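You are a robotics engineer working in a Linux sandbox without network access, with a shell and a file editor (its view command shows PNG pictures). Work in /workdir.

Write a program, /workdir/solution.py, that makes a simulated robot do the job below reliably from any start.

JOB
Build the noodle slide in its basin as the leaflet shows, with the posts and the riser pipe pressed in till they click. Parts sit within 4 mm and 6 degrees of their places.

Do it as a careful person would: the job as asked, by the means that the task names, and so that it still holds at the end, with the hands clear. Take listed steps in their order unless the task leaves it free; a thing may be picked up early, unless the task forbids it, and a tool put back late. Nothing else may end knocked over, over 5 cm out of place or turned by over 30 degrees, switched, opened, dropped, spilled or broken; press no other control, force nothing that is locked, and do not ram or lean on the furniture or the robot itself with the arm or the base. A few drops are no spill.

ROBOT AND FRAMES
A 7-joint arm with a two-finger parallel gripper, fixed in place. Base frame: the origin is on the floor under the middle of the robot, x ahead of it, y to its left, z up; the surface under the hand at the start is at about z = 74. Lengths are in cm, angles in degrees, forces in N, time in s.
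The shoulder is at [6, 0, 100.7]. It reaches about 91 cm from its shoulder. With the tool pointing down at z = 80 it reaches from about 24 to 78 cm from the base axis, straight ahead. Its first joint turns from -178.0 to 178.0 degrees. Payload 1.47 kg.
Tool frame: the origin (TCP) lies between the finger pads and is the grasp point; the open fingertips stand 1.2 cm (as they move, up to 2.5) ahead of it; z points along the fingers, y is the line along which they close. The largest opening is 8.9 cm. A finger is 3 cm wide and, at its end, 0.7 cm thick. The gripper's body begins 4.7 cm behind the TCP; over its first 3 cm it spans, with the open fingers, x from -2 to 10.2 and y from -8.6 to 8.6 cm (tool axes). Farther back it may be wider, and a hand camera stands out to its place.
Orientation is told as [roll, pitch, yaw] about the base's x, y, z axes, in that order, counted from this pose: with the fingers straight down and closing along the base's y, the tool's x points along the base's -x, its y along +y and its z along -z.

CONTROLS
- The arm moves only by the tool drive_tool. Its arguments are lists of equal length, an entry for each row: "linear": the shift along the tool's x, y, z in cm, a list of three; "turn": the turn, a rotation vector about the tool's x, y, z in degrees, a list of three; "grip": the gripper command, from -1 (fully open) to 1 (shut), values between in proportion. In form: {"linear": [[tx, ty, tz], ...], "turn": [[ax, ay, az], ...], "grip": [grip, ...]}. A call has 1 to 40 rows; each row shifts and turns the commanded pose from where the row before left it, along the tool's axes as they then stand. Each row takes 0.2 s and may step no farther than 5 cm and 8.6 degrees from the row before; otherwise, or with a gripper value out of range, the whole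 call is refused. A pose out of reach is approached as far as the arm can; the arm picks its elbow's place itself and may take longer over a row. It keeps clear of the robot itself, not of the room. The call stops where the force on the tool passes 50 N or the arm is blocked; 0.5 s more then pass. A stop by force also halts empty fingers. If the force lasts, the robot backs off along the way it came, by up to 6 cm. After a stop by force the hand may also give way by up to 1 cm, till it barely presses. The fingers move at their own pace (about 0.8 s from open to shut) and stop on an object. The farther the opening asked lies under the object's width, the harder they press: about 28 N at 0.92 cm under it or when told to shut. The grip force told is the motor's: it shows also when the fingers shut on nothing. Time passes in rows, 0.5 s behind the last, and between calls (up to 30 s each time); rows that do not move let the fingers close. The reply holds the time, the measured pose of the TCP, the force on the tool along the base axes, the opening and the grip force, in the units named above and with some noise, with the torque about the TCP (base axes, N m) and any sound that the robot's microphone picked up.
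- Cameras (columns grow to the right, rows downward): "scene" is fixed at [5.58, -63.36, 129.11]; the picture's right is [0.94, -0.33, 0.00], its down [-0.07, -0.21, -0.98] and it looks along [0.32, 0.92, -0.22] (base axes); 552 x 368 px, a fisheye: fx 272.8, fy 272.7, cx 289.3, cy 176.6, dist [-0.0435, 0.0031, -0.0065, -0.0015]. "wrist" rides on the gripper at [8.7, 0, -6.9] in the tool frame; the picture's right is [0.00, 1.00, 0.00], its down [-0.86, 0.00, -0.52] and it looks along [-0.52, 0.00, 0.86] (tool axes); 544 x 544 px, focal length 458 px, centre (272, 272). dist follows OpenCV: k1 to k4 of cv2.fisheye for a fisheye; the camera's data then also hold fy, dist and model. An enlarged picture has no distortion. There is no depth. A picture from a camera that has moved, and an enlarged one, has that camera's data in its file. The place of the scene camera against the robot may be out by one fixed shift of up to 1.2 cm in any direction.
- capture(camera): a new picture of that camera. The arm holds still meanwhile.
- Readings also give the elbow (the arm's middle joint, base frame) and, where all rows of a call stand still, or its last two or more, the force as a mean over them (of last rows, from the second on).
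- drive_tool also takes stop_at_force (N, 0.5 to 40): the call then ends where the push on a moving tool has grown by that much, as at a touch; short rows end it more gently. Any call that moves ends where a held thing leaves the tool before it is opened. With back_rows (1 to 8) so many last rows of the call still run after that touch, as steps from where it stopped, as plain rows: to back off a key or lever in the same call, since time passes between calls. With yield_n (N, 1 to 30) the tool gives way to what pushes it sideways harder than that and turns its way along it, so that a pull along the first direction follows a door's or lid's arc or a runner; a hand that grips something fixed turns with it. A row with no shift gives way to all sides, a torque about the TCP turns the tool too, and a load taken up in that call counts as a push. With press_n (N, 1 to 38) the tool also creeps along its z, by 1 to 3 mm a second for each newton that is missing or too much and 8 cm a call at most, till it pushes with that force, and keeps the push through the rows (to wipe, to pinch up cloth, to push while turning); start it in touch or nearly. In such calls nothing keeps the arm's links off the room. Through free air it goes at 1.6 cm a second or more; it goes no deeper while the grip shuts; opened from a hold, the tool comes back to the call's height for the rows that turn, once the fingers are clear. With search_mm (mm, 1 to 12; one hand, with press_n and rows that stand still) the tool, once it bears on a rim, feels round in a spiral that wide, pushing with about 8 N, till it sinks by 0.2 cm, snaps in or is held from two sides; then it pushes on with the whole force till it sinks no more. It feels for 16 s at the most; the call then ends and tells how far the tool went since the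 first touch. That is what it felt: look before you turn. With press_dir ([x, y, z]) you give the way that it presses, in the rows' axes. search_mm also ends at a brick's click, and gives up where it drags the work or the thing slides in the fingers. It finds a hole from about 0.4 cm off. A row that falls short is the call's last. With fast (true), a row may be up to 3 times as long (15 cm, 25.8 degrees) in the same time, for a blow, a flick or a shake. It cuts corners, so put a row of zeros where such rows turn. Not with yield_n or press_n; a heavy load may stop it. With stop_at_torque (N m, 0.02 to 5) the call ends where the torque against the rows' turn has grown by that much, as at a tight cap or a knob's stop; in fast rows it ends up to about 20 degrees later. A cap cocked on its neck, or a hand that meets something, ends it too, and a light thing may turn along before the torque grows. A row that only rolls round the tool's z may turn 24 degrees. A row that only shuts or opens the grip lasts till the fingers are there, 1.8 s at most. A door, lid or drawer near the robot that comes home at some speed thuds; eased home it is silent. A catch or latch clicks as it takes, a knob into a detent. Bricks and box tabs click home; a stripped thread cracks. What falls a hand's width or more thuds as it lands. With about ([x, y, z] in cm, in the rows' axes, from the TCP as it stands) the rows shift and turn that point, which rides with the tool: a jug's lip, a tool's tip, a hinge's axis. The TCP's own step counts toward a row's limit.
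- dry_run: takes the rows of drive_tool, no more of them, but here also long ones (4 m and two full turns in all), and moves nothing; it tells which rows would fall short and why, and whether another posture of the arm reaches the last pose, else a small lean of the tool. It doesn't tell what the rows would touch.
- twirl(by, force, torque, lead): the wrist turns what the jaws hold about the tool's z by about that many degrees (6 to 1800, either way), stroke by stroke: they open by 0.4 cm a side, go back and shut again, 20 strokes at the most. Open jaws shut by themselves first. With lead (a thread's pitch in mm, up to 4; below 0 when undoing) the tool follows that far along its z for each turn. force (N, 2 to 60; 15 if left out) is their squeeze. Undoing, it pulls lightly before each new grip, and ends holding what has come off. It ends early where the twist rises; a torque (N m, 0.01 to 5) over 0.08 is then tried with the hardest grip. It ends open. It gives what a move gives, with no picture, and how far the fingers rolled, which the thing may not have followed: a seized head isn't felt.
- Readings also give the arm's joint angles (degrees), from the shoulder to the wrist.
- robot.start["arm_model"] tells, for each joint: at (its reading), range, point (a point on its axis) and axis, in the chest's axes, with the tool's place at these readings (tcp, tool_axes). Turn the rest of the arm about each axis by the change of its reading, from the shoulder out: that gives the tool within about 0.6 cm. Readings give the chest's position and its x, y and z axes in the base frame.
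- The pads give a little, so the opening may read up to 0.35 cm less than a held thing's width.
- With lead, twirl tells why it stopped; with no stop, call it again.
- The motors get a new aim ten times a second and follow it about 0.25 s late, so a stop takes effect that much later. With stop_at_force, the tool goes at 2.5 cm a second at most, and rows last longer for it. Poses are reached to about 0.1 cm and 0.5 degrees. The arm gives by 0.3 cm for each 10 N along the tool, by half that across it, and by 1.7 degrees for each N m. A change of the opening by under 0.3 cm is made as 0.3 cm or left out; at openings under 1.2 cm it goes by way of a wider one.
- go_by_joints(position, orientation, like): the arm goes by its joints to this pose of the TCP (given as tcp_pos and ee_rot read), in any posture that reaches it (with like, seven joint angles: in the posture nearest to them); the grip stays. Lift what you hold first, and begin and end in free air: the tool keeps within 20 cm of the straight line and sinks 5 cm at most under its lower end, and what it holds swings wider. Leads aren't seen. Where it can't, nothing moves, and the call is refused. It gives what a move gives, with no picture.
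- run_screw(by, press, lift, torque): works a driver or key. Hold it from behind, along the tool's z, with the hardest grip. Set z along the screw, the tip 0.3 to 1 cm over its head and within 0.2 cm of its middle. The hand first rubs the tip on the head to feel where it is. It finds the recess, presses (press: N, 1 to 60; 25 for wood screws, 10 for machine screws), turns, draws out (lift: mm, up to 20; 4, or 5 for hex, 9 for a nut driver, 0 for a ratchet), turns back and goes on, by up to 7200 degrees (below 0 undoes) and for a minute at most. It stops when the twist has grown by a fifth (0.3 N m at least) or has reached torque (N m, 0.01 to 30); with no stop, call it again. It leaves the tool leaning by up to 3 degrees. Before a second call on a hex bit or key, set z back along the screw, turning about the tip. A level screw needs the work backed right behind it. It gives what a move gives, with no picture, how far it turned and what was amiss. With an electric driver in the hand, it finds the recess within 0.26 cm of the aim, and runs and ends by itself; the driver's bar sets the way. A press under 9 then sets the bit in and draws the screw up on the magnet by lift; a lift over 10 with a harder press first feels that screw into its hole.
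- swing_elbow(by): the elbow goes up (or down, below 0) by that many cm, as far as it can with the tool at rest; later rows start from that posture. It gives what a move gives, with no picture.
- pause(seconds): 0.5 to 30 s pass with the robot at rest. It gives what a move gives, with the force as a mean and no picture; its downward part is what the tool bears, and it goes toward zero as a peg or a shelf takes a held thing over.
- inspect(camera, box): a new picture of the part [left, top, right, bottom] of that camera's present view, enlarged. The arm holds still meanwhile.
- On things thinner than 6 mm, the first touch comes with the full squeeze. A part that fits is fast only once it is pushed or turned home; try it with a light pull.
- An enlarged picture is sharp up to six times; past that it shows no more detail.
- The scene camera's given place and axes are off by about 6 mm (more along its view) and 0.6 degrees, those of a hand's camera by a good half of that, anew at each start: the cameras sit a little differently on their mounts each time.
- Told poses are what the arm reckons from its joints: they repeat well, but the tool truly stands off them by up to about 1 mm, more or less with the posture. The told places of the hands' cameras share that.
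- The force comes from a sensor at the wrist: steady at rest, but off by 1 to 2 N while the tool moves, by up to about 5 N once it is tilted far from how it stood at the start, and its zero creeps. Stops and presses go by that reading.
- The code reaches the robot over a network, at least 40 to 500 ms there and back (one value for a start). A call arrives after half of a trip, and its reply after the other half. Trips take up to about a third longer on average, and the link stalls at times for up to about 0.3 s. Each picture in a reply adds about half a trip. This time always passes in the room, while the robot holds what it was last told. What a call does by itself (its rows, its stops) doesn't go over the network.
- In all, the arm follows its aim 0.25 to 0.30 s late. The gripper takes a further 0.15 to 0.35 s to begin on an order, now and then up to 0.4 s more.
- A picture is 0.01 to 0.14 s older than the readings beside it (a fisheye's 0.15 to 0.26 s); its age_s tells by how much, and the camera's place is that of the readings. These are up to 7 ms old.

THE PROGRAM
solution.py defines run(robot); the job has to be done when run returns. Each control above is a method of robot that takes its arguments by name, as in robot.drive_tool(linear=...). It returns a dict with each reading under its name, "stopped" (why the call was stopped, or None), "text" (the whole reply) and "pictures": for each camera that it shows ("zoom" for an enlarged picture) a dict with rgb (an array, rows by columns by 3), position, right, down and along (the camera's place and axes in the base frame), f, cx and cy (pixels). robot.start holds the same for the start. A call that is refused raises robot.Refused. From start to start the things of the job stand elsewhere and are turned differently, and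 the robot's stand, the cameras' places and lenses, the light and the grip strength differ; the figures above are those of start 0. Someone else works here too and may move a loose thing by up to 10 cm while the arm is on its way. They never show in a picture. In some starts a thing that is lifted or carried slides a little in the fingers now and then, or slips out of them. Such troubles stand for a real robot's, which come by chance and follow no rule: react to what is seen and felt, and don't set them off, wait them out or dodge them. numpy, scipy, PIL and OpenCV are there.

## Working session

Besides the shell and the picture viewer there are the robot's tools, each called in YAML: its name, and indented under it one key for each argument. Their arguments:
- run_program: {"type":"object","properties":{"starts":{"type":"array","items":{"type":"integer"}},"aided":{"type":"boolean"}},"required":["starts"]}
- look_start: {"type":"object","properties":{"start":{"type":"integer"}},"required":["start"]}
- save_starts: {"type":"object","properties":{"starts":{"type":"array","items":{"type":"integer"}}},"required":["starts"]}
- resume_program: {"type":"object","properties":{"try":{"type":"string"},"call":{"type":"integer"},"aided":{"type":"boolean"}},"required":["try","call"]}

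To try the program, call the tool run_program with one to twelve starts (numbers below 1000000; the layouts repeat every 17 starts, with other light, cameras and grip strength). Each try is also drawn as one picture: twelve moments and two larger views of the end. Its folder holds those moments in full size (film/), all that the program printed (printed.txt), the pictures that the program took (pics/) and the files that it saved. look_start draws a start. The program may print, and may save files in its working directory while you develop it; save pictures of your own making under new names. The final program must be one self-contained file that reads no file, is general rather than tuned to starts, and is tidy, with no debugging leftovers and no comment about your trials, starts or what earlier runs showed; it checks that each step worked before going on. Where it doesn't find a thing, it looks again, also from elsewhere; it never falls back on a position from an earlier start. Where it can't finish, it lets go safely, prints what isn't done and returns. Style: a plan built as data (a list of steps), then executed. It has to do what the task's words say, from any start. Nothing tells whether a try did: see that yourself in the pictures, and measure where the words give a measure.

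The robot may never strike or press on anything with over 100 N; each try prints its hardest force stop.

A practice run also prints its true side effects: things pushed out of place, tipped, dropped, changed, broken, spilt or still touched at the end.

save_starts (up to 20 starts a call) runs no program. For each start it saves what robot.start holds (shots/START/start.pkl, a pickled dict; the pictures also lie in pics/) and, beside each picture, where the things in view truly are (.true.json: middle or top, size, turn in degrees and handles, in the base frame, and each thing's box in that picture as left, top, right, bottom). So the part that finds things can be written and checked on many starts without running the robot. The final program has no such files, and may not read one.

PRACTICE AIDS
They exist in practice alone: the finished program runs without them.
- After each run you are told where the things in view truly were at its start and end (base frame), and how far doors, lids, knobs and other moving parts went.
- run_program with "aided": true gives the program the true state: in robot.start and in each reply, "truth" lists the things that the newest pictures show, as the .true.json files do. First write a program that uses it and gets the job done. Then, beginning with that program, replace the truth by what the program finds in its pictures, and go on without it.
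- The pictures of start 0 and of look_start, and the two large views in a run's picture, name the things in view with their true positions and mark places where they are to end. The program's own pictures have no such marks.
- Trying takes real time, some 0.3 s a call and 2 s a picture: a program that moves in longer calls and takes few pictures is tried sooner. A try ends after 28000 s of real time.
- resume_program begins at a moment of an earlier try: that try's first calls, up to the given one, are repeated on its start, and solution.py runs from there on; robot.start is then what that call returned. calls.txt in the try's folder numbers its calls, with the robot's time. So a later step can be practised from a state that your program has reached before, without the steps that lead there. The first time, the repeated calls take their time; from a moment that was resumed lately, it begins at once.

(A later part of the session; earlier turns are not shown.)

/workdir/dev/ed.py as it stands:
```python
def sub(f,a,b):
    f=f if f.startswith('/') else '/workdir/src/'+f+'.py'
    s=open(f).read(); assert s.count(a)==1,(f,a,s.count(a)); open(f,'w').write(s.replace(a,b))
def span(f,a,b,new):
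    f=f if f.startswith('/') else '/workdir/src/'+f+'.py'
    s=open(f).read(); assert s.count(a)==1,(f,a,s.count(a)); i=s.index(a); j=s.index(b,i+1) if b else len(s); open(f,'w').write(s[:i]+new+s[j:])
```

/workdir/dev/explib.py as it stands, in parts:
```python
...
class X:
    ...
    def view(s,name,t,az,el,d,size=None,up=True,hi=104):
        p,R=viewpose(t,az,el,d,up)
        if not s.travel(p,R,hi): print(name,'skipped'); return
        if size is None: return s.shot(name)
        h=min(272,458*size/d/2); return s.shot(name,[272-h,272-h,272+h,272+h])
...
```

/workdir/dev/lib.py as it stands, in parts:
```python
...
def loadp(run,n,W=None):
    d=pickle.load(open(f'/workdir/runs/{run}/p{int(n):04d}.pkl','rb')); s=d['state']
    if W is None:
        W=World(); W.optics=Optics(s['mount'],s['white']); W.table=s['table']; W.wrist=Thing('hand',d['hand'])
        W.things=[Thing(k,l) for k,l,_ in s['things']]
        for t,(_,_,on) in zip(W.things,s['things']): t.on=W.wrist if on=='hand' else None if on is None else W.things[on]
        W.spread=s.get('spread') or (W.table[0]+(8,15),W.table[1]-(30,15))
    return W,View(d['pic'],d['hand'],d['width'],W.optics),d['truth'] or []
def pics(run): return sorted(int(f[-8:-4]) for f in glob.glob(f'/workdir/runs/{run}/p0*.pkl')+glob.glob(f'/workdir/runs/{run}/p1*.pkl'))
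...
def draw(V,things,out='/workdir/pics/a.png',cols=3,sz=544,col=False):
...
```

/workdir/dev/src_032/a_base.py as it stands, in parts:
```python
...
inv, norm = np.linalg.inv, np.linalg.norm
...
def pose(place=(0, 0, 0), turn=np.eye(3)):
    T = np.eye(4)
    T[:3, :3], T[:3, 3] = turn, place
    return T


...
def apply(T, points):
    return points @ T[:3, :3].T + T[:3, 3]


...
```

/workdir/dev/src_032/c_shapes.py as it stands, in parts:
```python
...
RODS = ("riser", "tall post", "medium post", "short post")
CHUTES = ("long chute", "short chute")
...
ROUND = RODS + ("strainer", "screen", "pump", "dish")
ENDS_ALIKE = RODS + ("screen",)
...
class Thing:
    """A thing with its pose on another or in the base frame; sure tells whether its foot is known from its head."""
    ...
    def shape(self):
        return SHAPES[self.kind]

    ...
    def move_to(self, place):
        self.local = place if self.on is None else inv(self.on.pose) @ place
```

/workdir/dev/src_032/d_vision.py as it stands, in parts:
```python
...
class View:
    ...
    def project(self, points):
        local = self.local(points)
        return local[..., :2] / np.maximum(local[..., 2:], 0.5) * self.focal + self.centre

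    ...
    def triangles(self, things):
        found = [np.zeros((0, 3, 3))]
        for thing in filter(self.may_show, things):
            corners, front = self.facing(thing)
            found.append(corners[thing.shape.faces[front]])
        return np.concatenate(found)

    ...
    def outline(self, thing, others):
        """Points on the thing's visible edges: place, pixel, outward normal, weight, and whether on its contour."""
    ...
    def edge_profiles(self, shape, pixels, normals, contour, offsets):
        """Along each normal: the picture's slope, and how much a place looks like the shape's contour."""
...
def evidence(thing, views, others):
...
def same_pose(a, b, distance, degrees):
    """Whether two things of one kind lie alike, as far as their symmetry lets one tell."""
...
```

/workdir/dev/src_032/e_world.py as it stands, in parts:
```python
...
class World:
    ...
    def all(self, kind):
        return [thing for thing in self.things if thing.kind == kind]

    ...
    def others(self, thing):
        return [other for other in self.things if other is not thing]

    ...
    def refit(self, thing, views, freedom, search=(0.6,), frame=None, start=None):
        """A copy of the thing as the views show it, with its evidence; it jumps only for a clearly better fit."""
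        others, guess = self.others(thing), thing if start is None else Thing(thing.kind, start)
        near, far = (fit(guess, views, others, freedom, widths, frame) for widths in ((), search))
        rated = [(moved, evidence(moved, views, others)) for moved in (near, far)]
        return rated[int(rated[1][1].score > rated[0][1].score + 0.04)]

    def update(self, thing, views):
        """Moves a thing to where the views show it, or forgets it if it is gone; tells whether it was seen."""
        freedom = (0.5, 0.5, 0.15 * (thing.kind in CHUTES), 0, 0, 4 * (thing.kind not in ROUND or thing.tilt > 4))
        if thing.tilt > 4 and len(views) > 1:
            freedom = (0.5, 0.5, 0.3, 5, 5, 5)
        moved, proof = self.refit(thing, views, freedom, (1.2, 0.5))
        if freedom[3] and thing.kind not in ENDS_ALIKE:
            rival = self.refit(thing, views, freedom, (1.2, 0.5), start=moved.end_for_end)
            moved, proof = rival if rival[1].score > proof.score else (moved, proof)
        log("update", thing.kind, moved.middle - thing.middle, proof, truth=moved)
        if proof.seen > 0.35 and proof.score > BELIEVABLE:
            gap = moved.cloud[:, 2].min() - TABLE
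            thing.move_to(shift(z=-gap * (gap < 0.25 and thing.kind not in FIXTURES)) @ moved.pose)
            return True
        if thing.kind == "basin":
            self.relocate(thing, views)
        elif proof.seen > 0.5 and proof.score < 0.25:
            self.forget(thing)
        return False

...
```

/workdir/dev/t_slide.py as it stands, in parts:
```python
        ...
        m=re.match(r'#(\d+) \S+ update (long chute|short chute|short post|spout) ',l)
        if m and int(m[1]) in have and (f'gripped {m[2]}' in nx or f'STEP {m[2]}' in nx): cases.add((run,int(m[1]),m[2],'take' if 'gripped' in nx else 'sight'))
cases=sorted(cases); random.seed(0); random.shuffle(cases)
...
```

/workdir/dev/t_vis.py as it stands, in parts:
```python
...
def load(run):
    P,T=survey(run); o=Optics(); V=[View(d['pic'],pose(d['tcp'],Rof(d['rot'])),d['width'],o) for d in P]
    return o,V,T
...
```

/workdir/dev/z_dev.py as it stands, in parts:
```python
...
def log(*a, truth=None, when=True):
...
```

```bash
cd /workdir && cat src/f_planner.py src/b_arm.py
```

```text
# ---------------------------------------------------------------- room to move

DOWN = np.diag([1.0, -1, -1, 1])
MARGINS = (0, 0.25, 0.5, 1, 2, 3)
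CROWDING = np.array([np.inf, 9, 4, 1.6, 0.6, 0.2, 0])
GAPS = {0.4: 2.2, 0.7: 0.8, 1.2: 0, 1.7: 0.1}
WIDE_OPEN = 8.8
CRUISE = TABLE + 9
DETOUR, POOR_GRIP = 6, 8


@lru_cache(None)
def hand_points(opening):
    """Points all over the hand in tool axes, the foremost first."""
    boxes, found = hand_boxes(opening), []
    for box, step in zip(boxes, 3 * [0.5] + len(boxes) * [1.2]):
        lines = [np.linspace(a, b, int(np.ceil((b - a) / step)) + 1) for a, b in zip(box[:3], box[3:])]
        grid = np.stack(np.meshgrid(*lines), -1).reshape(-1, 1, 3)
        buried = ((grid > boxes[:, :3] + 0.01) & (grid < boxes[:, 3:] - 0.01)).all(2).any(1)
        found.append(grid[~buried & (grid[:, 0, 1] >= 0), 0])
    points = np.concatenate(found + [half * [1, -1, 1] for half in found])
    return points[np.argsort(-points[:, 2])]


def in_the_way(points, opening, margin):
    """Whether the hand, coming along its z, meets any of these points in tool axes."""
    boxes, (x, y, z) = hand_boxes(opening), points.T[..., None]
    return ((x > boxes[:, 0] - margin) & (x < boxes[:, 3] + margin) & (abs(y) > boxes[:, 1] - margin)
            & (abs(y) < boxes[:, 4] + margin) & (z < boxes[:, 5] + margin)).any()


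class Terrain:
    """The heights of all that stands on the table, widened by each of the margins.

    Whatever is above it can go straight up without touching anything.
    """
    CELL, CORNER, SIZE = 0.25, np.array([-20, -90]), np.array([520, 760])

    def __init__(self, things, arm, margins=MARGINS):
        self.arm, heights = arm, np.zeros(self.SIZE, np.float32)
        for thing in things:
            points = apply(thing.pose, np.r_[thing.shape.points, thing.shape.corners])
            np.maximum.at(heights.reshape(-1), self.cells(points), (points[:, 2] - TABLE).astype(np.float32))
        heights = cv2.morphologyEx(heights, cv2.MORPH_CLOSE, np.ones((3, 3)))
        foot = np.unravel_index(self.cells(arm.shoulder), self.SIZE)
        cv2.circle(heights, (int(foot[1]), int(foot[0])), int(7 / self.CELL), arm.shoulder[2] - TABLE, -1)
        self.layers = []
        for margin in margins:
            disc = cv2.getStructuringElement(cv2.MORPH_ELLIPSE, 2 * (2 * int(margin / self.CELL) + 1,))
            raised = heights + (heights > 1.2) * np.float32(0.6 * margin)
            self.layers.append(cv2.dilate(raised, disc).ravel() + TABLE + 0.12)

    def cells(self, points):
        index = np.clip(((points[..., :2] - self.CORNER) / self.CELL).astype(int), 0, self.SIZE - 1)
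        return index[..., 0] * self.SIZE[1] + index[..., 1]

    def above(self, points):
        """For each set of points, how many of the margins it keeps."""
        cells = self.cells(points)
        return sum((points[..., 2] > layer[cells]).all(-1) for layer in self.layers)

    def room(self, poses, points):
        """For each pose, how many of the margins these points keep."""
        room = np.full(len(poses), len(MARGINS))
        for some in np.array_split(points, len(points) // 300 + 1):
            alive = np.flatnonzero(room)
            placed = some @ poses[alive, :3, :3].transpose(0, 2, 1) + poses[alive, None, :3, 3]
            room[alive] = np.minimum(room[alive], self.above(placed))
        return room

    def room_for_arm(self, joints):
        """For each posture, how many of the margins the forearm and the wrist keep."""
        spine = self.arm.spine(joints)
        belly = lathe([(1.2, -5.9), (2.6, -5.5), (4, -4.6), (5.4, -2.6)])[:, :-1:2].reshape(-1, 3)
        return self.above((spine[:, :, None] + belly).reshape(len(joints), spine.shape[1] * len(belly), 3))


# ---------------------------------------------------------------- ways to hold the things

@dataclass
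class Hold:
    """A line on a part that the pads can bear on, and spots on it to put between them.

    The pads close along the frame's y.
    """
    width: float
    line: tuple
    spots: list
    cost: float = 0.0
    frame: np.ndarray = field(default_factory=pose)


def round_hold(width, low, high, *heights, radius=0.0, cost=0.0):
    return Hold(width, ((0, radius, low), (0, radius, high)), [(0, radius, z) for z in heights], cost)


def rod_hold(width, length):
    heights = [0.9, 1.6] + [length / 2 - 1.5] * (length > 8)
    return round_hold(width, 0.2, length - 0.2, *heights, *(length - height for height in heights))


def chute_holds(half, feet, rim):
    """Across the rim, also rolled with one pad on the belly.

    For a chute that has tipped over: by a wall, by a foot, between a foot's sole and the rim, or by the closed end.
    """
    def lengthwise(width, middle, x, roll, cost):
        frame = about(Y, SLOPE * (roll != 0)) @ about(X, roll)
        ends = [apply(frame, np.array(middle)) + (at, 0, rim - 0.07 * at - WALL) for at in (-half, half, x)]
        return Hold(width, ends[:2], ends[2:], cost, frame)

    holds = []
    for x, roll in product((0, -2, 2, -4.3, 4.3), (0, -18, 18, -32, 32)):
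        _, far, high = spin(X, -abs(roll)) @ (0, 2.4, WALL)
        holds.append(lengthwise(2.4 + far, (0, np.sign(roll) * (far - 2.4) / 2, high - 0.2), x, roll,
                                0.2 * abs(x) + 0.15 * abs(roll)))
    ends = (1.6 - half, half - 1.6)
    holds += [lengthwise(4.8, (0, 0, WALL - 0.2), x, 0, 6) for x in ends]
    holds += [lengthwise(0.45, (0, -side * 2.17, WALL), x, 20 * side, 9 + 4 * (x in ends))
              for x in (0, -4.3, 4.3, *ends) for side in (-1, 1)]
    for x, turn in product((-feet, feet), (90, 60, 120)):
        across = 0.6 * spin(Z, turn)[:, 0]
        holds.append(Hold(2.86, ((x, 0, 0.7) - across, (x, 0, 0.7) + across), [(x, 0, 0.7)], 6, about(Z, turn)))
    for x, side in product((-feet, feet), (-1, 1)):
        height = rim - 0.07 * x + 0.1
        edge = [(x + along, 2.2 * side, height / 2) for along in (-1.4, 1.4)]
        holds.append(Hold(height, edge, [(x, 0.8 * side, height / 2)], 9, about(X, 90)))
    bar = [(0.3 - half, y, rim + 0.07 * half - 1.2 - WALL / 2) for y in (-0.8, 0.8, 0)]
    return holds + [Hold(2.4 + WALL, bar[:2], bar[2:], 9, about(Y, SLOPE) @ about(X, 90))]


HOLDS = {
    "strainer": [round_hold(0.6, 2.9, 4.4, 3.85, radius=4.2), round_hold(6.44, 0, 1.05, 0.2, -0.3, cost=5)],
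    "screen": [round_hold(5.54, 0, 3.6, 2.4, 2.9), round_hold(0.85, 0, 3.6, 2.6, radius=2.35, cost=2)],
    "pump": [round_hold(2.5, 5.45, 7.3, 6.65), round_hold(4.74, 0.2, 5.2, 4.7, 3.0)],
    "dish": [round_hold(4.5, 1.4, 3.2, 2.3, 1.6), round_hold(1.05, 1.4, 3.2, 2.5, radius=1.72, cost=4)],
    "short post": [rod_hold(2.0, 5.5), Hold(5.5, ((0, -0.8, 2.75), (0, 0.8, 2.75)), [(0, 0, 2.75)], 2, about(X, 90))],
    "medium post": [rod_hold(2.0, 10.5)],
    "tall post": [rod_hold(2.0, 15.0)],
    "riser": [rod_hold(1.6, 16.8)],
    "long chute": chute_holds(11.27, 5.5, 4.69),
    "short chute": chute_holds(8.0, 3.4, 4.55),
    "spout": [round_hold(2.6, 0, 3.4, 2.2), Hold(1.6, ((1.3, 0, 2.7), (4.9, 0, 2.7)), [(3.2, 0, 2.7)], 3),
              *(Hold(6.25, ((1.83, 0, 0.1), (1.83, 0, 3.4)), [(1.83, 0.04 * skew, z) for z in (2.7, 1.6, 0.9)],
                     4 + 0.1 * abs(skew), about(Z, 90 + skew)) for skew in (0, -6, 6)),
              Hold(3.6, ((0, -1.1, 1.8), (0, 1.1, 1.8)), [(0, 0, 1.8)], 4, about(X, 90))],
}
PAD_SPOTS = [(0, 0.8), (0, 1.5), (0.95, 0.55), (-0.95, 0.55)]
TIP_SPOTS = {"riser": [(1.1, 0.4), (-1.1, 0.4)], "short post": [(0, 0.3), (1.1, 0.2), (-1.1, 0.2)]}


@dataclass
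class Grip:
    """The tool's pose in the axes of the part that it holds."""
    tool: np.ndarray
    width: float
    cost: float = 0.0


@lru_cache
def grips(kind):
    found, pad_spots = [], PAD_SPOTS + TIP_SPOTS.get(kind, [])
    for hold in HOLDS[kind]:
        line, tip = np.linspace(*hold.line, 100), fingertip(hold.width)
        for spot, side, lean, (aside, depth) in product(hold.spots, (0, 180), range(-180, 180, 15), pad_spots):
            if kind in ROUND and (side and not hold.spots[0][1] or lean and hold.frame[2, 1]):
                continue
            tool = pose(spot) @ hold.frame @ about(Z, side) @ about(Y, lean) @ DOWN @ shift(-aside, 0, depth - tip)
            x, _, z = apply(inv(tool), line).T
            bearing = ((abs(x) < 1.5) & (z < tip) & (z > tip - 4)).mean() * norm(line[-1] - line[0])
            ends_unseen = kind in CHUTES and x.max() > 7.3
            if bearing > 0.7 and not in_the_way(apply(inv(tool), SHAPES[kind].cloud), hold.width, -0.16):
                shallow = 0.3 * (depth < 1) + 3 * (depth < 0.35)
                cost = hold.cost + 3 / min(bearing, 3) + abs(aside) + shallow + 3 * ends_unseen
                found.append(Grip(tool, hold.width, cost))
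    return found


@dataclass
class Stance:
    """Where the hand takes or leaves a part, what speaks against it, and how far it opens there.

    The hand comes straight down, but for the last bit, the slide, which goes along its own z.
    """
    cost: float = np.inf
    tool: np.ndarray = None
    opening: float = 0.0
    slide: float = 0.0


@dataclass
class Transfer:
    """One move of a part: the grip, the stance to take it in, and the place where it is to go."""
    cost: float
    grip: Grip
    stance: Stance
    place: np.ndarray


def between(corners, steps):
    """Postures on straight lines through the corners, the first left out, no farther apart than these steps."""
    return np.concatenate([np.linspace(a, b, int(np.ceil(max(abs(b - a) / steps))) + 1)[1:]
                           for a, b in zip(corners, corners[1:])])


def costs_of(options):
    return np.array([option.cost for option in options])


class Planner:
    """Chooses grips, viewpoints and paths that are in reach and clear of the known things."""

    def __init__(self, arm, world, camera):
        self.arm, self.world, self.camera, self.failed = arm, world, camera, []

    def terrain(self, without=None):
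        return Terrain(self.world.others(without), self.arm)

    def posture_costs(self, tools, around):
        """What speaks against the arm's posture for each pose of the tool."""
        lean = np.degrees(np.arccos(np.clip(-tools[:, 2, 2], -1, 1)))
        tried = np.flatnonzero((lean < 68) & (abs(tools[:, 2, 1]) < 0.88))
        joints = self.arm.inverse(tools[tried])
        tried, joints = (part[np.isfinite(joints).all(1)] for part in (tried, joints))
        rises = (abs(self.arm.inverse(shift(z=8) @ tools[tried]) - joints) < 45).all(1)
        costs, joints, tried = np.full(len(tools), np.inf), joints[rises], tried[rises]
        costs[tried] = (CROWDING[around.room_for_arm(joints)] + (lean[tried] / 40) ** 2 + 8 * tools[tried, 2, 1] ** 2
                        + (joints[:, 4] / 80) ** 2 + (joints[:, 6] / 170) ** 4)
        return costs + 5 * self.failures(tools)

    def failures(self, tools):
        """For each pose of the tool, how often one like it has led to trouble."""
        gaps = abs(tools[:, None] - np.reshape(self.failed, (-1, 4, 4)))
        return (gaps < np.array([0.4, 0.4, 0.4, 1.5])).all((2, 3)).sum(1)

    def stances(self, kind, place, choices, around):
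        """For each grip, the best way for the hand to stand when a part of this kind is at this place."""
        if kind in ROUND:
            axis = place[:3, 2]
            place = pose(place[:3, 3]) @ about(Z, heading(axis)) @ about(Y, angle(axis, Z))
        spins = np.array([about(Z, turn) for turn in range(0, 360 if kind in ROUND else 1, 15)])
        tools = (place @ spins @ np.array([grip.tool for grip in choices])[:, None]).reshape(-1, 4, 4)
        widths = np.repeat([grip.width for grip in choices], len(spins))
        costs, best = self.posture_costs(tools, around), [Stance() for _ in choices]
        itself, cloud = Terrain([Thing(kind, place)], self.arm, (0,)), apply(place, SHAPES[kind].cloud)
        for width in set(widths):
            alike = np.flatnonzero((widths == width) & np.isfinite(costs))
            alike = alike[around.room(tools[alike], hand_points(width)) > 0]
            for gap, tight in GAPS.items():
                opening = min(width + 2 * gap, WIDE_OPEN)
                points = hand_points(opening)
                slides = np.where(itself.room(tools[alike], points) > 0, 0, 3.5)
                entries = tools[alike].copy()
                entries[:, :3, 3] -= slides[:, None] * entries[:, :3, 2]
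                room, under = around.room(tools[alike], points), slides > 0
                room[under] = np.minimum(room[under], around.room(entries[under], points))
                room[under] *= itself.room(entries[under], points) > 0
                under &= room > 0
                room[under] *= np.isfinite(self.posture_costs(entries[under], around))
                for index, slide, cost in zip(alike, slides, costs[alike] + CROWDING[room] + tight + slides):
                    if cost < best[index // len(spins)].cost and not (
                            slide and in_the_way(apply(inv(tools[index]), cloud), opening, 0.12)):
                        best[index // len(spins)] = Stance(cost, tools[index], opening, slide)
        return best

    def allows(self, tool, opening, around):
        """Whether the hand can stand here."""
        room = around.room(tool[None], hand_points(round(opening, 1)))[0]
        return room and np.isfinite(self.posture_costs(tool[None], around)[0])

    def viewpoint(self, target, distance, near, leans=(0, 15, 30, 45)):
        """A pose of the hand, like the given one if it can be, from which the camera sees the target."""
        back = pose(-apply(self.camera, Z * distance))
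        poses = np.array([pose(target) @ about(Z, yaw + heading(near[:3, 0])) @ about(Y, -lean) @ DOWN @ back
                          for yaw in range(0, 360, 20) for lean in leans])
        joints, terrain = self.arm.inverse(poses), self.terrain()
        reached = np.isfinite(joints).all(1)
        poses, joints = poses[reached], joints[reached]
        room = np.minimum(terrain.room(poses, hand_points(WIDE_OPEN)), terrain.room_for_arm(joints))
        sight = terrain.above(poses[:, None, :3, 3] + apply(self.camera, np.outer(np.arange(0, distance - 6, 0.5), Z))
                              @ poses[:, :3, :3].transpose(0, 2, 1))
        costs = [apart(near, T)[1] + 15 * (len(MARGINS) - clear) if free >= 5 else np.inf
                 for T, free, clear in zip(poses, room, sight)] + 90 * self.failures(poses)
        return poses[np.argmin(costs)] if np.isfinite(costs).any() else None

    def overhead(self, tool, points, terrain):
        """The first pose straight over this one at which these points are well clear, and the joints for it."""
        column = np.array([shift(z=rise) @ tool for rise in np.arange(0, 32, 1.5)])
        joints = self.arm.inverse(column)
        column = column[np.logical_and.accumulate(np.r_[True, (abs(np.diff(joints, axis=0)) < 15).all(1)])]
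        lowest = column[:, 2, 3] + (points @ tool[2, :3]).min()
        best = np.argmax(np.minimum(terrain.room(column, points), 5) + np.minimum(lowest - CRUISE, 0) / 3)
        return column[best], joints[best]

    def route(self, start, end, points, terrain):
        """Postures that lead from one to another by straight moves of the joints, hoisted as far as need be."""
        routes = []
        for hoist in (0, 3, 6, 12, 20, 30, 40):
            corners = [start, *(joints - hoist * np.eye(7)[1] for joints in (start, end)), end]
            joints = between(corners, 2.5)
            poses = self.arm.forward(joints)[0]
            room = np.minimum(terrain.room(poses, points), terrain.room_for_arm(joints))
            lowest = poses[:, 2, 3] + (poses[:, 2, :3] @ points.T).min(1)
            across = room[len(between(corners[:2], 2.5)):]
            merit = across.min(initial=5), room.min(initial=5), lowest.min(initial=CRUISE - 2) // 1
            routes.append((*merit, -hoist, corners))
            if merit == (5, 5, CRUISE - 2):
                break
        room, *_, corners = max(routes, key=lambda route: route[:4])
        return between(corners, np.array([60, 45, 60, 60, 90, 70, 120])) if room >= 2 else None

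    def free_spots(self, part, around, count=2):
        """The most open spots of the table within easy reach."""
        bare = (around.layers[0] < TABLE + 0.2).reshape(Terrain.SIZE).astype(np.uint8)
        spots = np.array([spot for spot in product(*map(np.arange, *self.world.spread, (2, 2)))
                          if self.world.over_table(spot, max(part.shape.radius + 3, 9))
                          and 30 < norm(spot - self.arm.shoulder[:2]) < 62])
        gaps = cv2.distanceTransform(bare, cv2.DIST_L2, 5).ravel()[around.cells(spots)]
        for _ in range(count):
            yield (best := spots[gaps.argmax()])
            gaps *= norm(spots - best, axis=1) > 15

    def resting_places(self, part, around):
        """Poses in which the part could be put down on free table, and would stay."""
        turns = rest_turns(part.kind)
        if part.kind == "short post":
            turns.append(about(Y, 180))
        elif part.kind in RODS:
            turns.pop(0)
        else:
            turns = [turn for turn in turns if turn[2, 2] > min(part.pose[2, 2], 0.9) - 0.1]
        places = [shift(*spot, TABLE) @ about(Z, yaw) @ part.shape.resting(turn)
                  for spot in self.free_spots(part, around, 4 if part.tilt > 100 else 2) for turn in turns
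                  for yaw in range(0, 1 if part.kind in ROUND and abs(turn[2, 2]) > 0.9 else 360, 45)]
        lifted = np.array([shift(z=2) @ place for place in places])
        return [place for place, room in zip(places, around.room(lifted, part.shape.cloud)) if room >= 5]

    def parking(self, part, tool):
        """A pose of the tool that brings the held part, leaning as it does now, onto free table."""
        around = self.terrain(part)
        places = np.array([shift(*spot, TABLE) @ part.shape.resting(about(Z, yaw) @ pose(turn=part.pose[:3, :3]))
                           for spot in self.free_spots(part, around) for yaw in range(0, 360, 30)])
        tools, lifted = places @ inv(part.pose) @ tool, shift(z=2) @ places
        points = np.r_[part.shape.cloud, apply(inv(part.pose) @ tool, hand_points(WIDE_OPEN))]
        costs = self.posture_costs(tools, around) + CROWDING[around.room(lifted, points)]
        return tools[costs.argmin()] if np.isfinite(costs).any() else None

    def takings(self, part, around):
        """For each grip, the best stance to take the part in; one with ends alike may be taken by either."""
        starts = [part.pose] if part.sure or part.tilt < 30 else [part.pose, part.end_for_end]
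        return [min(stances, key=lambda stance: stance.cost)
                for stances in zip(*(self.stances(part.kind, start, grips(part.kind), around) for start in starts))]

    def transfer(self, part, goal, around=None):
        """The first move of the best way to bring the part to the goal, by resting places where one grip won't do.

        With no goal, any resting place will do. A poor grip is for turning a part over rather than for fitting it.
        """
        choices, around = grips(part.kind), around or self.terrain(part)
        taken, own = self.takings(part, around), costs_of(choices)
        places, onward = [goal], np.full((1, len(choices)), np.inf)
        if goal is not None:
            onward[0] = costs_of(self.stances(part.kind, goal, choices, around)) + 8 * DETOUR * (own > POOR_GRIP)
        if (costs_of(taken) + own + onward).min() > 2 * DETOUR and np.isfinite(costs_of(taken)).any():
            places += self.resting_places(part, around)
            there = np.reshape([costs_of(self.stances(part.kind, place, choices, around)) for place in places[1:]],
                               (-1, len(choices)))
            for _ in range(3):
                from_there = 0 if goal is None else (there + own + onward.min(0)).min(1, keepdims=True)
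                onward = np.r_[onward[:1], there + DETOUR + from_there]
        costs = costs_of(taken) + own + onward
        place, grip = np.unravel_index(costs.argmin(), costs.shape)
        return Transfer(costs.min(), choices[grip], taken[grip], places[place])

    def blockers(self, part, goal, loose):
        """Those of the loose things that stand in the way of the move that would be best without them all."""
        bare = Terrain([thing for thing in self.world.others(part) if thing not in loose], self.arm)
        way = self.transfer(part, goal, bare)
        if not np.isfinite(way.cost):
            return []
        ends = [way.stance] + (self.stances(part.kind, goal, [way.grip], bare) if way.place is goal else [])
        return [other for other in loose if other is not part
                and not all(self.allows(end.tool, end.opening, Terrain([other], self.arm)) for end in ends)]

# ---------------------------------------------------------------- the arm's kinematics

class Arm:
    """Kinematics from the robot's own arm model, for postures with the elbow up and the third joint at zero."""
    LOW = np.array([-150, -75, -1, 14, -115, -70, -158])
    HIGH = np.array([150, 105, 1, 175, 115, 160, 158])

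    def __init__(self, start):
        model, chest = start["arm_model"], np.array(start["chest position"])
        self.points, self.axes = np.array(model["point"]) + chest, np.array(model["axis"])
        self.axes /= norm(self.axes, axis=1)[:, None]
        self.tool = pose(model["tcp"] + chest, Rotation.from_matrix(np.transpose(model["tool_axes"])).as_matrix())
        self.tool, self.points, self.axes = (part[0] for part in self.forward(-np.array(model["at"])))
        self.shoulder = self.points[1]

    def forward(self, joints):
        """The tool's poses, and each joint's point and axis, for rows of joint angles."""
        joints = np.atleast_2d(joints)
        T, points, axes = np.tile(np.eye(4), (len(joints), 1, 1)), [], []
        for point, axis, turn in zip(self.points, self.axes, joints.T):
            points.append(T[:, :3, :3] @ point + T[:, :3, 3])
            axes.append(T[:, :3, :3] @ axis)
            T[:, :3, :3] = T[:, :3, :3] @ spin(axis, turn)
            T[:, :3, 3] = points[-1] - T[:, :3, :3] @ point
        return T @ self.tool, np.stack(points, 1), np.stack(axes, 1)

    def _with_last_joint(self, poses, q7):
        """The joints that bring the wrist where q7 puts it, how far they miss being square, and the reach left."""
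        moved = poses @ inv(self.tool)
        hand = moved[:, :3, :3] @ spin(self.axes[6], -q7)
        wrist = (moved[:, :3, :3] @ self.points[6] + moved[:, :3, 3]
                 + hand @ (self.points[5] - self.points[6]) - self.shoulder)
        upper, fore = (complex(v[2], v[0]) for v in (self.points[3] - self.shoulder, self.points[5] - self.points[3]))
        span = wrist[:, 2] + 1j * np.hypot(wrist[:, 0], wrist[:, 1])
        cosine = (abs(span) ** 2 + abs(upper) ** 2 - abs(fore) ** 2) / (2 * abs(span) * abs(upper))
        elbow = abs(upper) * np.exp(1j * (np.angle(span) - np.arccos(np.clip(cosine, -1, 1))))
        q1, q2 = heading(wrist), np.angle(elbow / upper, deg=True)
        q4 = (np.angle((span - elbow) / fore, deg=True) - q2 + 90) % 360 - 90
        rest = (spin(Z, q1) @ spin(Y, q2 + q4)).transpose(0, 2, 1) @ hand
        q5 = np.degrees(np.arctan2(-rest[:, 0, 1], rest[:, 1, 1]))
        q6 = np.degrees(np.arctan2(-rest[:, 2, 0], rest[:, 2, 2]))
        return np.c_[q1, q2, 0 * q1, q4, q5, q6, q7], rest[:, 2, 1], abs(upper) + abs(fore) - abs(span)

    def inverse(self, poses):
        """Joint angles for each pose; NaN where it is out of easy reach."""
        poses, grid = np.reshape(poses, (-1, 4, 4)), np.linspace(-180, 180, 31)
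        miss = self._with_last_joint(np.repeat(poses, len(grid), 0), np.tile(grid, len(poses)))[1]
        miss = miss.reshape(len(poses), len(grid))
        which, at = np.nonzero(miss[:, :-1] * miss[:, 1:] <= 0)
        low, high, at_low = grid[at], grid[at + 1], miss[which, at]
        for _ in range(10):
            joints, miss, slack = self._with_last_joint(poses[which], (low + high) / 2)
            beyond = miss * at_low > 0
            low, high = np.where(beyond, joints[:, 6], low), np.where(beyond, high, joints[:, 6])
        wrist_bent = abs(joints[:, 5]) > 10
        good = np.flatnonzero((slack > 0.8) & wrist_bent & (joints > self.LOW).all(1) & (joints < self.HIGH).all(1))
        good = good[np.argsort(-abs(joints[good, 4]))]
        found = np.full((len(poses), 7), np.nan)
        found[which[good]] = joints[good]
        return found

    def spine(self, joints):
        """For each posture, the middles of balls that fill the forearm, its bow to one side, and the wrist."""
        _, points, axes = self.forward(joints)
        wrist, along, across = points[:, 5], axes[:, 4], axes[:, 5]
        return np.stack([wrist - back * along for back in (15, 20, 25, 30)]
                        + [wrist - back * along - 4 * across for back in (0, 4, 8, 12)]
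                        + [wrist + 1.5 * across, (wrist + points[:, 6] - 9.7 * axes[:, 6]) / 2], 1)
```

```bash
cd /workdir && PYTHONPATH=dev python - <<'EOF'
from ed import *
span('e_world','    def update(self, thing, views):','        log("update"','''    def slid(self, thing, moved, views):
        """The pose along a lying thing's length that the views bear out best: its long edges don't tell."""
        length = moved.pose[:3, 2 if thing.kind in RODS else 0] * [1, 1, 0]
        places = [pose(by * length) @ moved.pose for by in np.arange(-10.5, 11, 0.7)]
        proofs = [evidence(Thing(thing.kind, place), views, self.others(thing)) for place in places]
        return places[np.argmax([proof.score * (proof.seen > 0.35) for proof in proofs])]

    def update(self, thing, views):
        """Moves a thing to where the views show it, or forgets it if it is gone; tells whether it was seen."""
        freedom = (0.5, 0.5, 0.15 * (thing.kind in CHUTES), 0, 0, 4 * (thing.kind not in ROUND or thing.tilt > 4))
        if thing.tilt > 4 and len(views) > 1:
            freedom = (0.5, 0.5, 0.3, 5, 5, 5)
        moved, proof = self.refit(thing, views, freedom, (1.2, 0.5))
        if thing.kind in CHUTES or thing.kind in RODS and thing.tilt > 60:
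            rival = self.refit(thing, views, freedom, (1.2, 0.5), start=self.slid(thing, moved, views))
            moved, proof = rival if rival[1].score > proof.score + 0.04 else (moved, proof)
        if freedom[3] and thing.kind not in ENDS_ALIKE:
            rival = self.refit(thing, views, freedom, (1.2, 0.5), start=moved.end_for_end)
            moved, proof = rival if rival[1].score > proof.score else (moved, proof)
''')
EOF
time OMP_NUM_THREADS=1 python dev/t_slide.py 400
```

```text
('chute', 'sight', 0) {'right': 27}
('chute', 'sight', 1) {'right': 27}
('chute', 'sight', 2) {'right': 27}
('chute', 'take', 0) {'right': 29}
('chute', 'take', 1) {'WRONG': 13, 'right': 15, 'noticed': 1}
('chute', 'take', 2) {'WRONG': 17, 'noticed': 8, 'right': 4}
('post', 'sight', 0) {'right': 36}
('post', 'sight', 1) {'right': 36}
('post', 'sight', 2) {'right': 36}
('post', 'take', 0) {'right': 43}
('post', 'take', 1) {'right': 40, 'WRONG': 2, 'noticed': 1}
('post', 'take', 2) {'right': 41, 'WRONG': 2}
('spout', 'sight', 0) {'right': 11}
('spout', 'sight', 1) {'right': 6, 'noticed': 5}
('spout', 'sight', 2) {'noticed': 11}
('spout', 'take', 0) {'right': 12}
('spout', 'take', 1) {'right': 3, 'noticed': 8, 'WRONG': 1}
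('spout', 'take', 2) {'noticed': 10, 'WRONG': 2}
time 0.3 []
real	1m16.467s
user	2m22.756s
sys	0m1.309s
```

```bash
cd /workdir && cat > dev/t_slide2.py <<'EOF'
exec(open('/workdir/dev/lib.py').read())
R=pickle.load(open('/tmp/slide.pkl','rb'))
cs=sorted({r[5] for r in R if r[0]=='chute' and r[1]=='take'})
ims=[]
for c in cs:
    run,n,kind,what=c
    W,V,T=loadp(run,n)
    t=min([t for t in W.all(kind) if t.on is None],key=lambda t:norm((t.middle-V.hand[:3,3])[:2]))
    ax=t.pose[:3,0]*[1,1,0]; ax*=np.sign(ax@V.hand[:3,0])
    x=apply(inv(V.hand),t.cloud)[:,0]
    sc=[evidence(Thing(kind,pose(d*ax)@t.pose),[V],W.others(t)) for d in (-8,-4,-2,-1,0,1,2,4,8)]
    print(run,n,kind,'x %.1f %.1f'%(x.min(),x.max()),'seen %.2f'%sc[4].seen,' '.join('%.2f'%s.score for s in sc))
    if len(ims)<6 and n%2:
        draw([V],[t],'/tmp/o.png',sz=400); ims.append(cv2.imread('/tmp/o.png'))
cv2.imwrite('/workdir/pics/a.png',np.vstack([np.hstack(ims[:3]),np.hstack(ims[3:6])]))
EOF
OMP_NUM_THREADS=1 python dev/t_slide2.py
```

```text
021_start10 578 long chute x -15.5 7.2 seen 0.99 0.11 0.27 0.43 0.49 0.63 0.47 0.57 0.53 0.23
021_start10 613 short chute x -5.3 10.2 seen 0.89 0.04 0.10 0.22 0.35 0.47 0.40 0.40 0.48 0.29
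021_start10 644 long chute x -15.8 6.9 seen 0.83 0.30 0.42 0.63 0.71 0.72 0.62 0.56 0.38 0.23
021_start13 600 long chute x -15.5 7.2 seen 0.99 0.12 0.30 0.45 0.48 0.56 0.44 0.54 0.50 0.24
021_start13 629 short chute x -6.2 9.3 seen 0.95 0.21 0.27 0.42 0.57 0.83 0.79 0.74 0.58 0.36
021_start13 655 short chute x -6.3 9.3 seen 0.94 0.18 0.27 0.42 0.56 0.83 0.79 0.75 0.58 0.38
021_start13 684 long chute x -15.7 6.9 seen 0.82 0.29 0.45 0.40 0.40 0.45 0.47 0.57 0.49 0.21
021_start5 560 long chute x -15.8 6.9 seen 0.85 0.35 0.51 0.44 0.40 0.49 0.44 0.54 0.52 0.22
021_start5 633 short chute x -9.9 6.3 seen 1.00 0.07 0.16 0.22 0.31 0.59 0.48 0.44 0.42 0.22
021_start5 658 long chute x -15.6 7.0 seen 0.99 0.12 0.25 0.38 0.44 0.56 0.43 0.52 0.43 0.28
021_start7 496 long chute x -15.5 7.1 seen 0.99 0.16 0.31 0.44 0.50 0.68 0.61 0.73 0.47 0.32
021_start7 526 short chute x -10.3 5.7 seen 1.00 0.12 0.25 0.34 0.44 0.71 0.56 0.42 0.44 0.31
021_start7 574 long chute x -15.8 6.9 seen 0.84 0.34 0.56 0.58 0.60 0.66 0.59 0.60 0.47 0.24
021_start7 603 long chute x -15.8 6.9 seen 0.83 0.34 0.55 0.59 0.62 0.66 0.60 0.60 0.48 0.25
021_start8 542 long chute x -15.8 6.9 seen 0.83 0.28 0.45 0.53 0.55 0.59 0.54 0.58 0.45 0.20
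021_start8 573 short chute x -6.5 8.3 seen 1.00 0.07 0.08 0.15 0.21 0.51 0.41 0.44 0.27 0.04
021_start8 601 long chute x -15.5 7.1 seen 0.99 0.18 0.32 0.47 0.49 0.57 0.38 0.48 0.49 0.19
021_start9 504 long chute x -15.5 7.2 seen 0.99 0.20 0.32 0.40 0.51 0.67 0.63 0.71 0.44 0.27
021_start9 533 short chute x -10.1 1.1 seen 0.70 0.33 0.43 0.63 0.72 0.85 0.69 0.56 0.38 0.14
021_start9 563 long chute x -15.7 7.0 seen 0.83 0.33 0.50 0.51 0.52 0.60 0.55 0.60 0.48 0.23
033_start35 621 long chute x -15.5 7.1 seen 0.99 0.19 0.32 0.35 0.42 0.60 0.57 0.70 0.53 0.28
033_start35 650 short chute x -10.0 6.1 seen 1.00 0.13 0.22 0.32 0.41 0.66 0.54 0.47 0.38 0.19
033_start35 677 long chute x -15.5 7.1 seen 0.99 0.20 0.30 0.48 0.52 0.61 0.45 0.56 0.53 0.27
033_start38 432 long chute x -15.8 6.9 seen 0.83 0.27 0.49 0.69 0.73 0.73 0.56 0.49 0.35 0.25
033_start38 462 short chute x -10.3 5.2 seen 0.98 0.08 0.16 0.20 0.30 0.57 0.47 0.46 0.34 0.18
033_start38 490 long chute x -15.8 6.9 seen 0.83 0.28 0.45 0.60 0.64 0.68 0.58 0.55 0.39 0.22
033_start39 595 long chute x -15.8 6.9 seen 0.86 0.30 0.46 0.60 0.65 0.67 0.55 0.53 0.38 0.30
033_start39 641 short chute x -11.2 5.0 seen 0.99 0.31 0.34 0.51 0.61 0.74 0.61 0.52 0.34 0.19
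033_start39 668 long chute x -15.5 7.2 seen 0.99 0.19 0.25 0.36 0.47 0.64 0.55 0.59 0.42 0.27
```

View /workdir/pics/a.png

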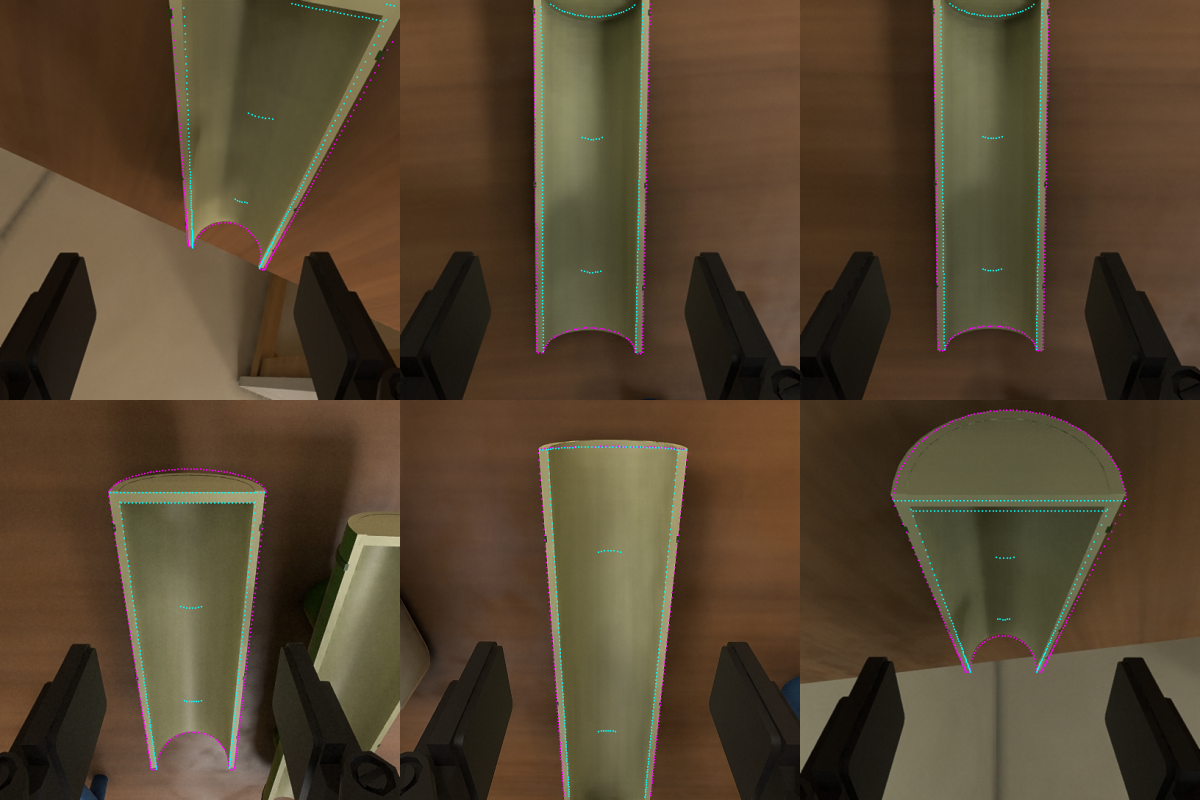

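```bash
cd /workdir && sed -i "s/'%.2f'%s.score for s in sc/'%.3f'%(s.seen*(s.colour-0.5)) for s in sc/" dev/t_slide2.py && OMP_NUM_THREADS=1 python dev/t_slide2.py
```

```text
021_start10 578 long chute x -15.5 7.2 seen 0.99 0.295 0.394 0.449 0.456 0.466 0.415 0.380 0.367 0.236
021_start10 613 short chute x -5.3 10.2 seen 0.89 0.068 0.304 0.411 0.414 0.430 0.405 0.406 0.330 0.172
021_start10 644 long chute x -15.8 6.9 seen 0.83 0.269 0.344 0.375 0.389 0.400 0.401 0.402 0.398 0.319
021_start13 600 long chute x -15.5 7.2 seen 0.99 0.293 0.403 0.456 0.464 0.460 0.426 0.379 0.354 0.230
021_start13 629 short chute x -6.2 9.3 seen 0.95 0.124 0.261 0.384 0.439 0.470 0.433 0.402 0.365 0.249
021_start13 655 short chute x -6.3 9.3 seen 0.94 0.121 0.260 0.383 0.440 0.464 0.434 0.407 0.363 0.248
021_start13 684 long chute x -15.7 6.9 seen 0.82 0.270 0.347 0.376 0.397 0.396 0.406 0.400 0.396 0.310
021_start5 560 long chute x -15.8 6.9 seen 0.85 0.246 0.338 0.370 0.378 0.390 0.382 0.380 0.372 0.299
021_start5 633 short chute x -9.9 6.3 seen 1.00 -0.022 0.187 0.349 0.402 0.469 0.436 0.379 0.310 0.154
021_start5 658 long chute x -15.6 7.0 seen 0.99 0.240 0.355 0.398 0.406 0.412 0.375 0.337 0.320 0.217
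021_start7 496 long chute x -15.5 7.1 seen 0.99 0.287 0.405 0.465 0.465 0.472 0.422 0.394 0.364 0.248
021_start7 526 short chute x -10.3 5.7 seen 1.00 0.048 0.245 0.384 0.421 0.480 0.471 0.390 0.324 0.140
021_start7 574 long chute x -15.8 6.9 seen 0.84 0.270 0.353 0.378 0.399 0.406 0.409 0.409 0.407 0.315
021_start7 603 long chute x -15.8 6.9 seen 0.83 0.268 0.353 0.378 0.397 0.401 0.409 0.404 0.402 0.325
021_start8 542 long chute x -15.8 6.9 seen 0.83 0.266 0.341 0.372 0.390 0.400 0.396 0.399 0.389 0.314
021_start8 573 short chute x -6.5 8.3 seen 1.00 0.250 0.407 0.445 0.465 0.481 0.404 0.375 0.353 0.189
021_start8 601 long chute x -15.5 7.1 seen 0.99 0.323 0.431 0.480 0.474 0.482 0.427 0.395 0.360 0.235
021_start9 504 long chute x -15.5 7.2 seen 0.99 0.308 0.418 0.469 0.475 0.471 0.427 0.396 0.367 0.235
021_start9 533 short chute x -10.1 1.1 seen 0.70 0.060 0.197 0.280 0.311 0.350 0.322 0.278 0.270 0.065
021_start9 563 long chute x -15.7 7.0 seen 0.83 0.267 0.349 0.378 0.395 0.399 0.399 0.395 0.393 0.310
033_start35 621 long chute x -15.5 7.1 seen 0.99 0.321 0.423 0.466 0.473 0.477 0.433 0.400 0.366 0.237
033_start35 650 short chute x -10.0 6.1 seen 1.00 0.228 0.359 0.415 0.435 0.482 0.472 0.396 0.345 0.153
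033_start35 677 long chute x -15.5 7.1 seen 0.99 0.318 0.406 0.456 0.470 0.472 0.431 0.396 0.363 0.238
033_start38 432 long chute x -15.8 6.9 seen 0.83 0.267 0.343 0.378 0.392 0.400 0.401 0.401 0.394 0.311
033_start38 462 short chute x -10.3 5.2 seen 0.98 0.114 0.376 0.430 0.453 0.468 0.418 0.412 0.425 0.239
033_start38 490 long chute x -15.8 6.9 seen 0.83 0.266 0.324 0.370 0.381 0.400 0.392 0.397 0.388 0.310
033_start39 595 long chute x -15.8 6.9 seen 0.86 0.254 0.347 0.370 0.389 0.395 0.394 0.391 0.389 0.300
033_start39 641 short chute x -11.2 5.0 seen 0.99 0.219 0.355 0.419 0.441 0.484 0.437 0.390 0.288 0.094
033_start39 668 long chute x -15.5 7.2 seen 0.99 0.269 0.381 0.431 0.452 0.453 0.404 0.374 0.341 0.232
```

```bash
cd /workdir && cat > dev/t_slide3.py <<'EOF'
exec(open('/workdir/dev/lib.py').read())
import re,random
from multiprocessing import Pool
cases=set()
for f in sorted(glob.glob('/workdir/runs/0[23]*_*/log.txt')):
    run=f.split('/')[-2]; have=set(pics(run)); L=open(f).read().split('\n')
    for l,nx in zip(L,L[1:]):
        m=re.match(r'#(\d+) \S+ update (long chute|short chute) ',l)
        if m and int(m[1]) in have and f'gripped {m[2]}' in nx: cases.add((run,int(m[1]),m[2]))
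cases=sorted(cases); print(len(cases))
def ends(thing,view,others,r=4):
    points, pixels, normals, weight, contour = view.outline(thing, view.triangles(others))
    along=view.project(points+0.1*thing.pose[:3,0])-pixels
    cross=abs((along*normals).sum(1))/norm(along,axis=1)
    weight=weight*contour*(cross>0.5)*(abs(apply(inv(thing.pose), points)[:, 0]) > thing.shape.high[0] - 1)
    border = view.edge_profiles(thing.shape, pixels, normals, contour, np.arange(-r, r+.1))[1].max(1)
    return border@weight/max(weight.sum(),1e-6),weight.sum()
def job(c):
    run,n,kind=c; out=[]; r=np.random.default_rng(n)
    for d in (0,r.uniform(1.2,3),-r.uniform(1.2,3),r.uniform(3,10),-r.uniform(3,10)):
        W,V,T=loadp(run,n)
        t=min([t for t in W.all(kind) if t.on is None],key=lambda t:norm((t.middle-V.hand[:3,3])[:2])); m0=t.middle
        axis=t.pose[:3,0]*[1,1,0]; axis/=norm(axis)
        t.move_to(pose(d*axis+(d!=0)*r.uniform(-1,1)*np.cross(Z,axis)*0.5)@t.pose); was=Thing(kind,t.pose)
        seen=W.update(t,[V]); e,w=ends(t,V,W.others(t))
        res='ok' if norm(t.middle-m0)<0.5 else 'off'
        flag='*' if t not in W.things or not same_pose(t,was,0.6,6) else ' ' if seen else 'u'
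        out.append('%s%s %.2f/%2.0f'%(res,flag,e,w))
    return run,n,kind,round(t.tilt),out
with Pool(2) as p:
    for r in p.imap(job,cases): print(r[0],r[1],r[2][:5],r[3],' | '.join(r[4]))
EOF
time OMP_NUM_THREADS=1 python dev/t_slide3.py
```

```text
159
020_start11 525 long  0 ok  0.96/39 | off* 0.00/ 0 | ok* 0.96/39 | off  0.00/ 0 | off* 0.04/36
020_start11 556 short 0 ok  0.99/73 | ok* 0.99/73 | ok* 1.00/73 | off  0.02/39 | ok* 1.00/73
020_start11 584 long  0 ok  0.99/37 | off  0.06/36 | off* 0.00/ 0 | off* 0.05/33 | off  0.03/22
020_start12 496 long  0 ok  0.94/40 | off  0.00/ 0 | off  0.04/38 | off* 0.00/ 0 | off* 0.00/31
020_start12 527 short 0 ok  0.98/69 | ok* 0.98/69 | ok* 0.98/69 | ok* 0.98/69 | offu 0.01/26
020_start12 564 short 0 ok  0.70/71 | ok* 0.70/71 | ok* 0.70/71 | offu 0.08/51 | off  0.04/32
020_start12 590 long  0 ok  0.71/53 | off  0.05/38 | ok* 0.71/53 | off  0.08/34 | off* 0.01/21
020_start14 599 long  0 ok  0.60/58 | ok* 0.25/52 | off  0.02/21 | off* 0.02/38 | off  0.03/19
020_start14 626 short 0 ok  0.81/90 | ok* 0.54/91 | off  0.01/28 | ok* 0.56/86 | off  0.00/14
020_start14 652 long  0 ok  0.46/60 | off* 0.46/51 | ok* 0.44/60 | off  0.00/39 | off  0.02/25
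020_start15 582 long  0 ok  0.58/65 | ok* 0.62/65 | ok* 0.29/66 | off* 0.09/41 | off  0.02/23
020_start15 609 short 0 ok  0.98/29 | ok* 0.94/29 | off  0.00/29 | ok* 0.92/29 | off  0.00/29
020_start15 636 long  0 ok  0.99/36 | ok* 0.99/36 | ok* 0.99/36 | off  0.08/36 | off* 0.01/25
020_start16 533 long  0 ok  0.45/65 | ok* 0.45/65 | off  0.03/20 | off* 0.04/35 | off  0.06/24
020_start16 562 short 0 ok  0.94/61 | off  0.01/24 | ok* 0.86/61 | off  0.01/23 | ok* 0.95/61
020_start16 596 long  0 ok  0.35/65 | off  0.08/45 | off  0.02/20 | off* 0.01/37 | off  0.06/24
020_start6 465 long  0 ok  0.99/29 | ok* 0.99/29 | ok* 0.98/29 | off* 0.00/ 0 | off* 0.01/28
020_start6 495 short 0 ok  1.00/101 | ok* 1.00/101 | off  0.02/28 | off* 0.02/28 | off  0.05/18
020_start6 525 long  0 ok  0.99/40 | off  0.00/ 0 | off  0.03/39 | off  0.00/ 0 | off  0.02/38
021_start10 578 long  0 ok  0.37/65 | ok* 0.37/65 | ok* 0.37/65 | off  0.08/42 | off  0.04/25
021_start10 613 short 0 ok  0.99/25 | ok* 0.99/25 | off  0.02/28 | off* 0.01/27 | off* 0.02/11
021_start10 644 long  0 ok  0.83/41 | off  0.00/ 0 | off  0.04/39 | off  0.02/26 | off* 0.05/37
021_start13 600 long  0 ok  0.53/65 | ok* 0.53/65 | ok* 0.53/65 | off  0.03/36 | off* 0.07/20
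021_start13 629 short 0 ok  0.99/30 | ok* 0.97/30 | off  0.00/30 | off  0.01/31 | off* 0.00/30
021_start13 655 short 0 ok  0.99/29 | ok* 0.98/30 | ok* 0.99/30 | off  0.00/31 | off* 0.00/30
021_start13 684 long  0 ok  0.81/41 | off  0.00/ 0 | off  0.05/39 | off* 0.00/ 0 | off* 0.02/34
021_start5 560 long  0 ok  1.00/40 | off  0.00/ 0 | ok* 0.83/41 | off  0.02/25 | off* 0.03/38multiprocessing.pool.RemoteTraceback: 
"""
Traceback (most recent call last):
  File "/workdir/dev/t_slide3.py", line 25, in job
    seen=W.update(t,[V]); e,w=ends(t,V,W.others(t))
                              ~~~~^^^^^^^^^^^^^^^^^
  File "/workdir/dev/t_slide3.py", line 16, in ends
    border = view.edge_profiles(thing.shape, pixels, normals, contour, np.arange(-r, r+.1))[1].max(1)
             ~~~~~~~~~~~~~~~~~~^^^^^^^^^^^^^^^^^^^^^^^^^^^^^^^^^^^^^^^^^^^^^^^^^^^^^^^^^^^^
  File "d_vision", line 169, in edge_profiles
  File "d_vision", line 163, in slope
  File "d_vision", line 163, in <genexpr>
cv2.error: OpenCV(4.12.0) /io/opencv/modules/imgproc/src/imgwarp.cpp:1703: error: (-215:Assertion failed) !_map1.empty() in function 'remap'

"""

The above exception was the direct cause of the following exception:

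Traceback (most recent call last):
  File "/workdir/dev/t_slide3.py", line 31, in <module>
    for r in p.imap(job,cases): print(r[0],r[1],r[2][:5],r[3],' | '.join(r[4]))
             ~~~~~~^^^^^^^^^^^
cv2.error: OpenCV(4.12.0) /io/opencv/modules/imgproc/src/imgwarp.cpp:1703: error: (-215:Assertion failed) !_map1.empty() in function 'remap'


real	0m33.909s
user	1m4.565s
sys	0m1.112s
```

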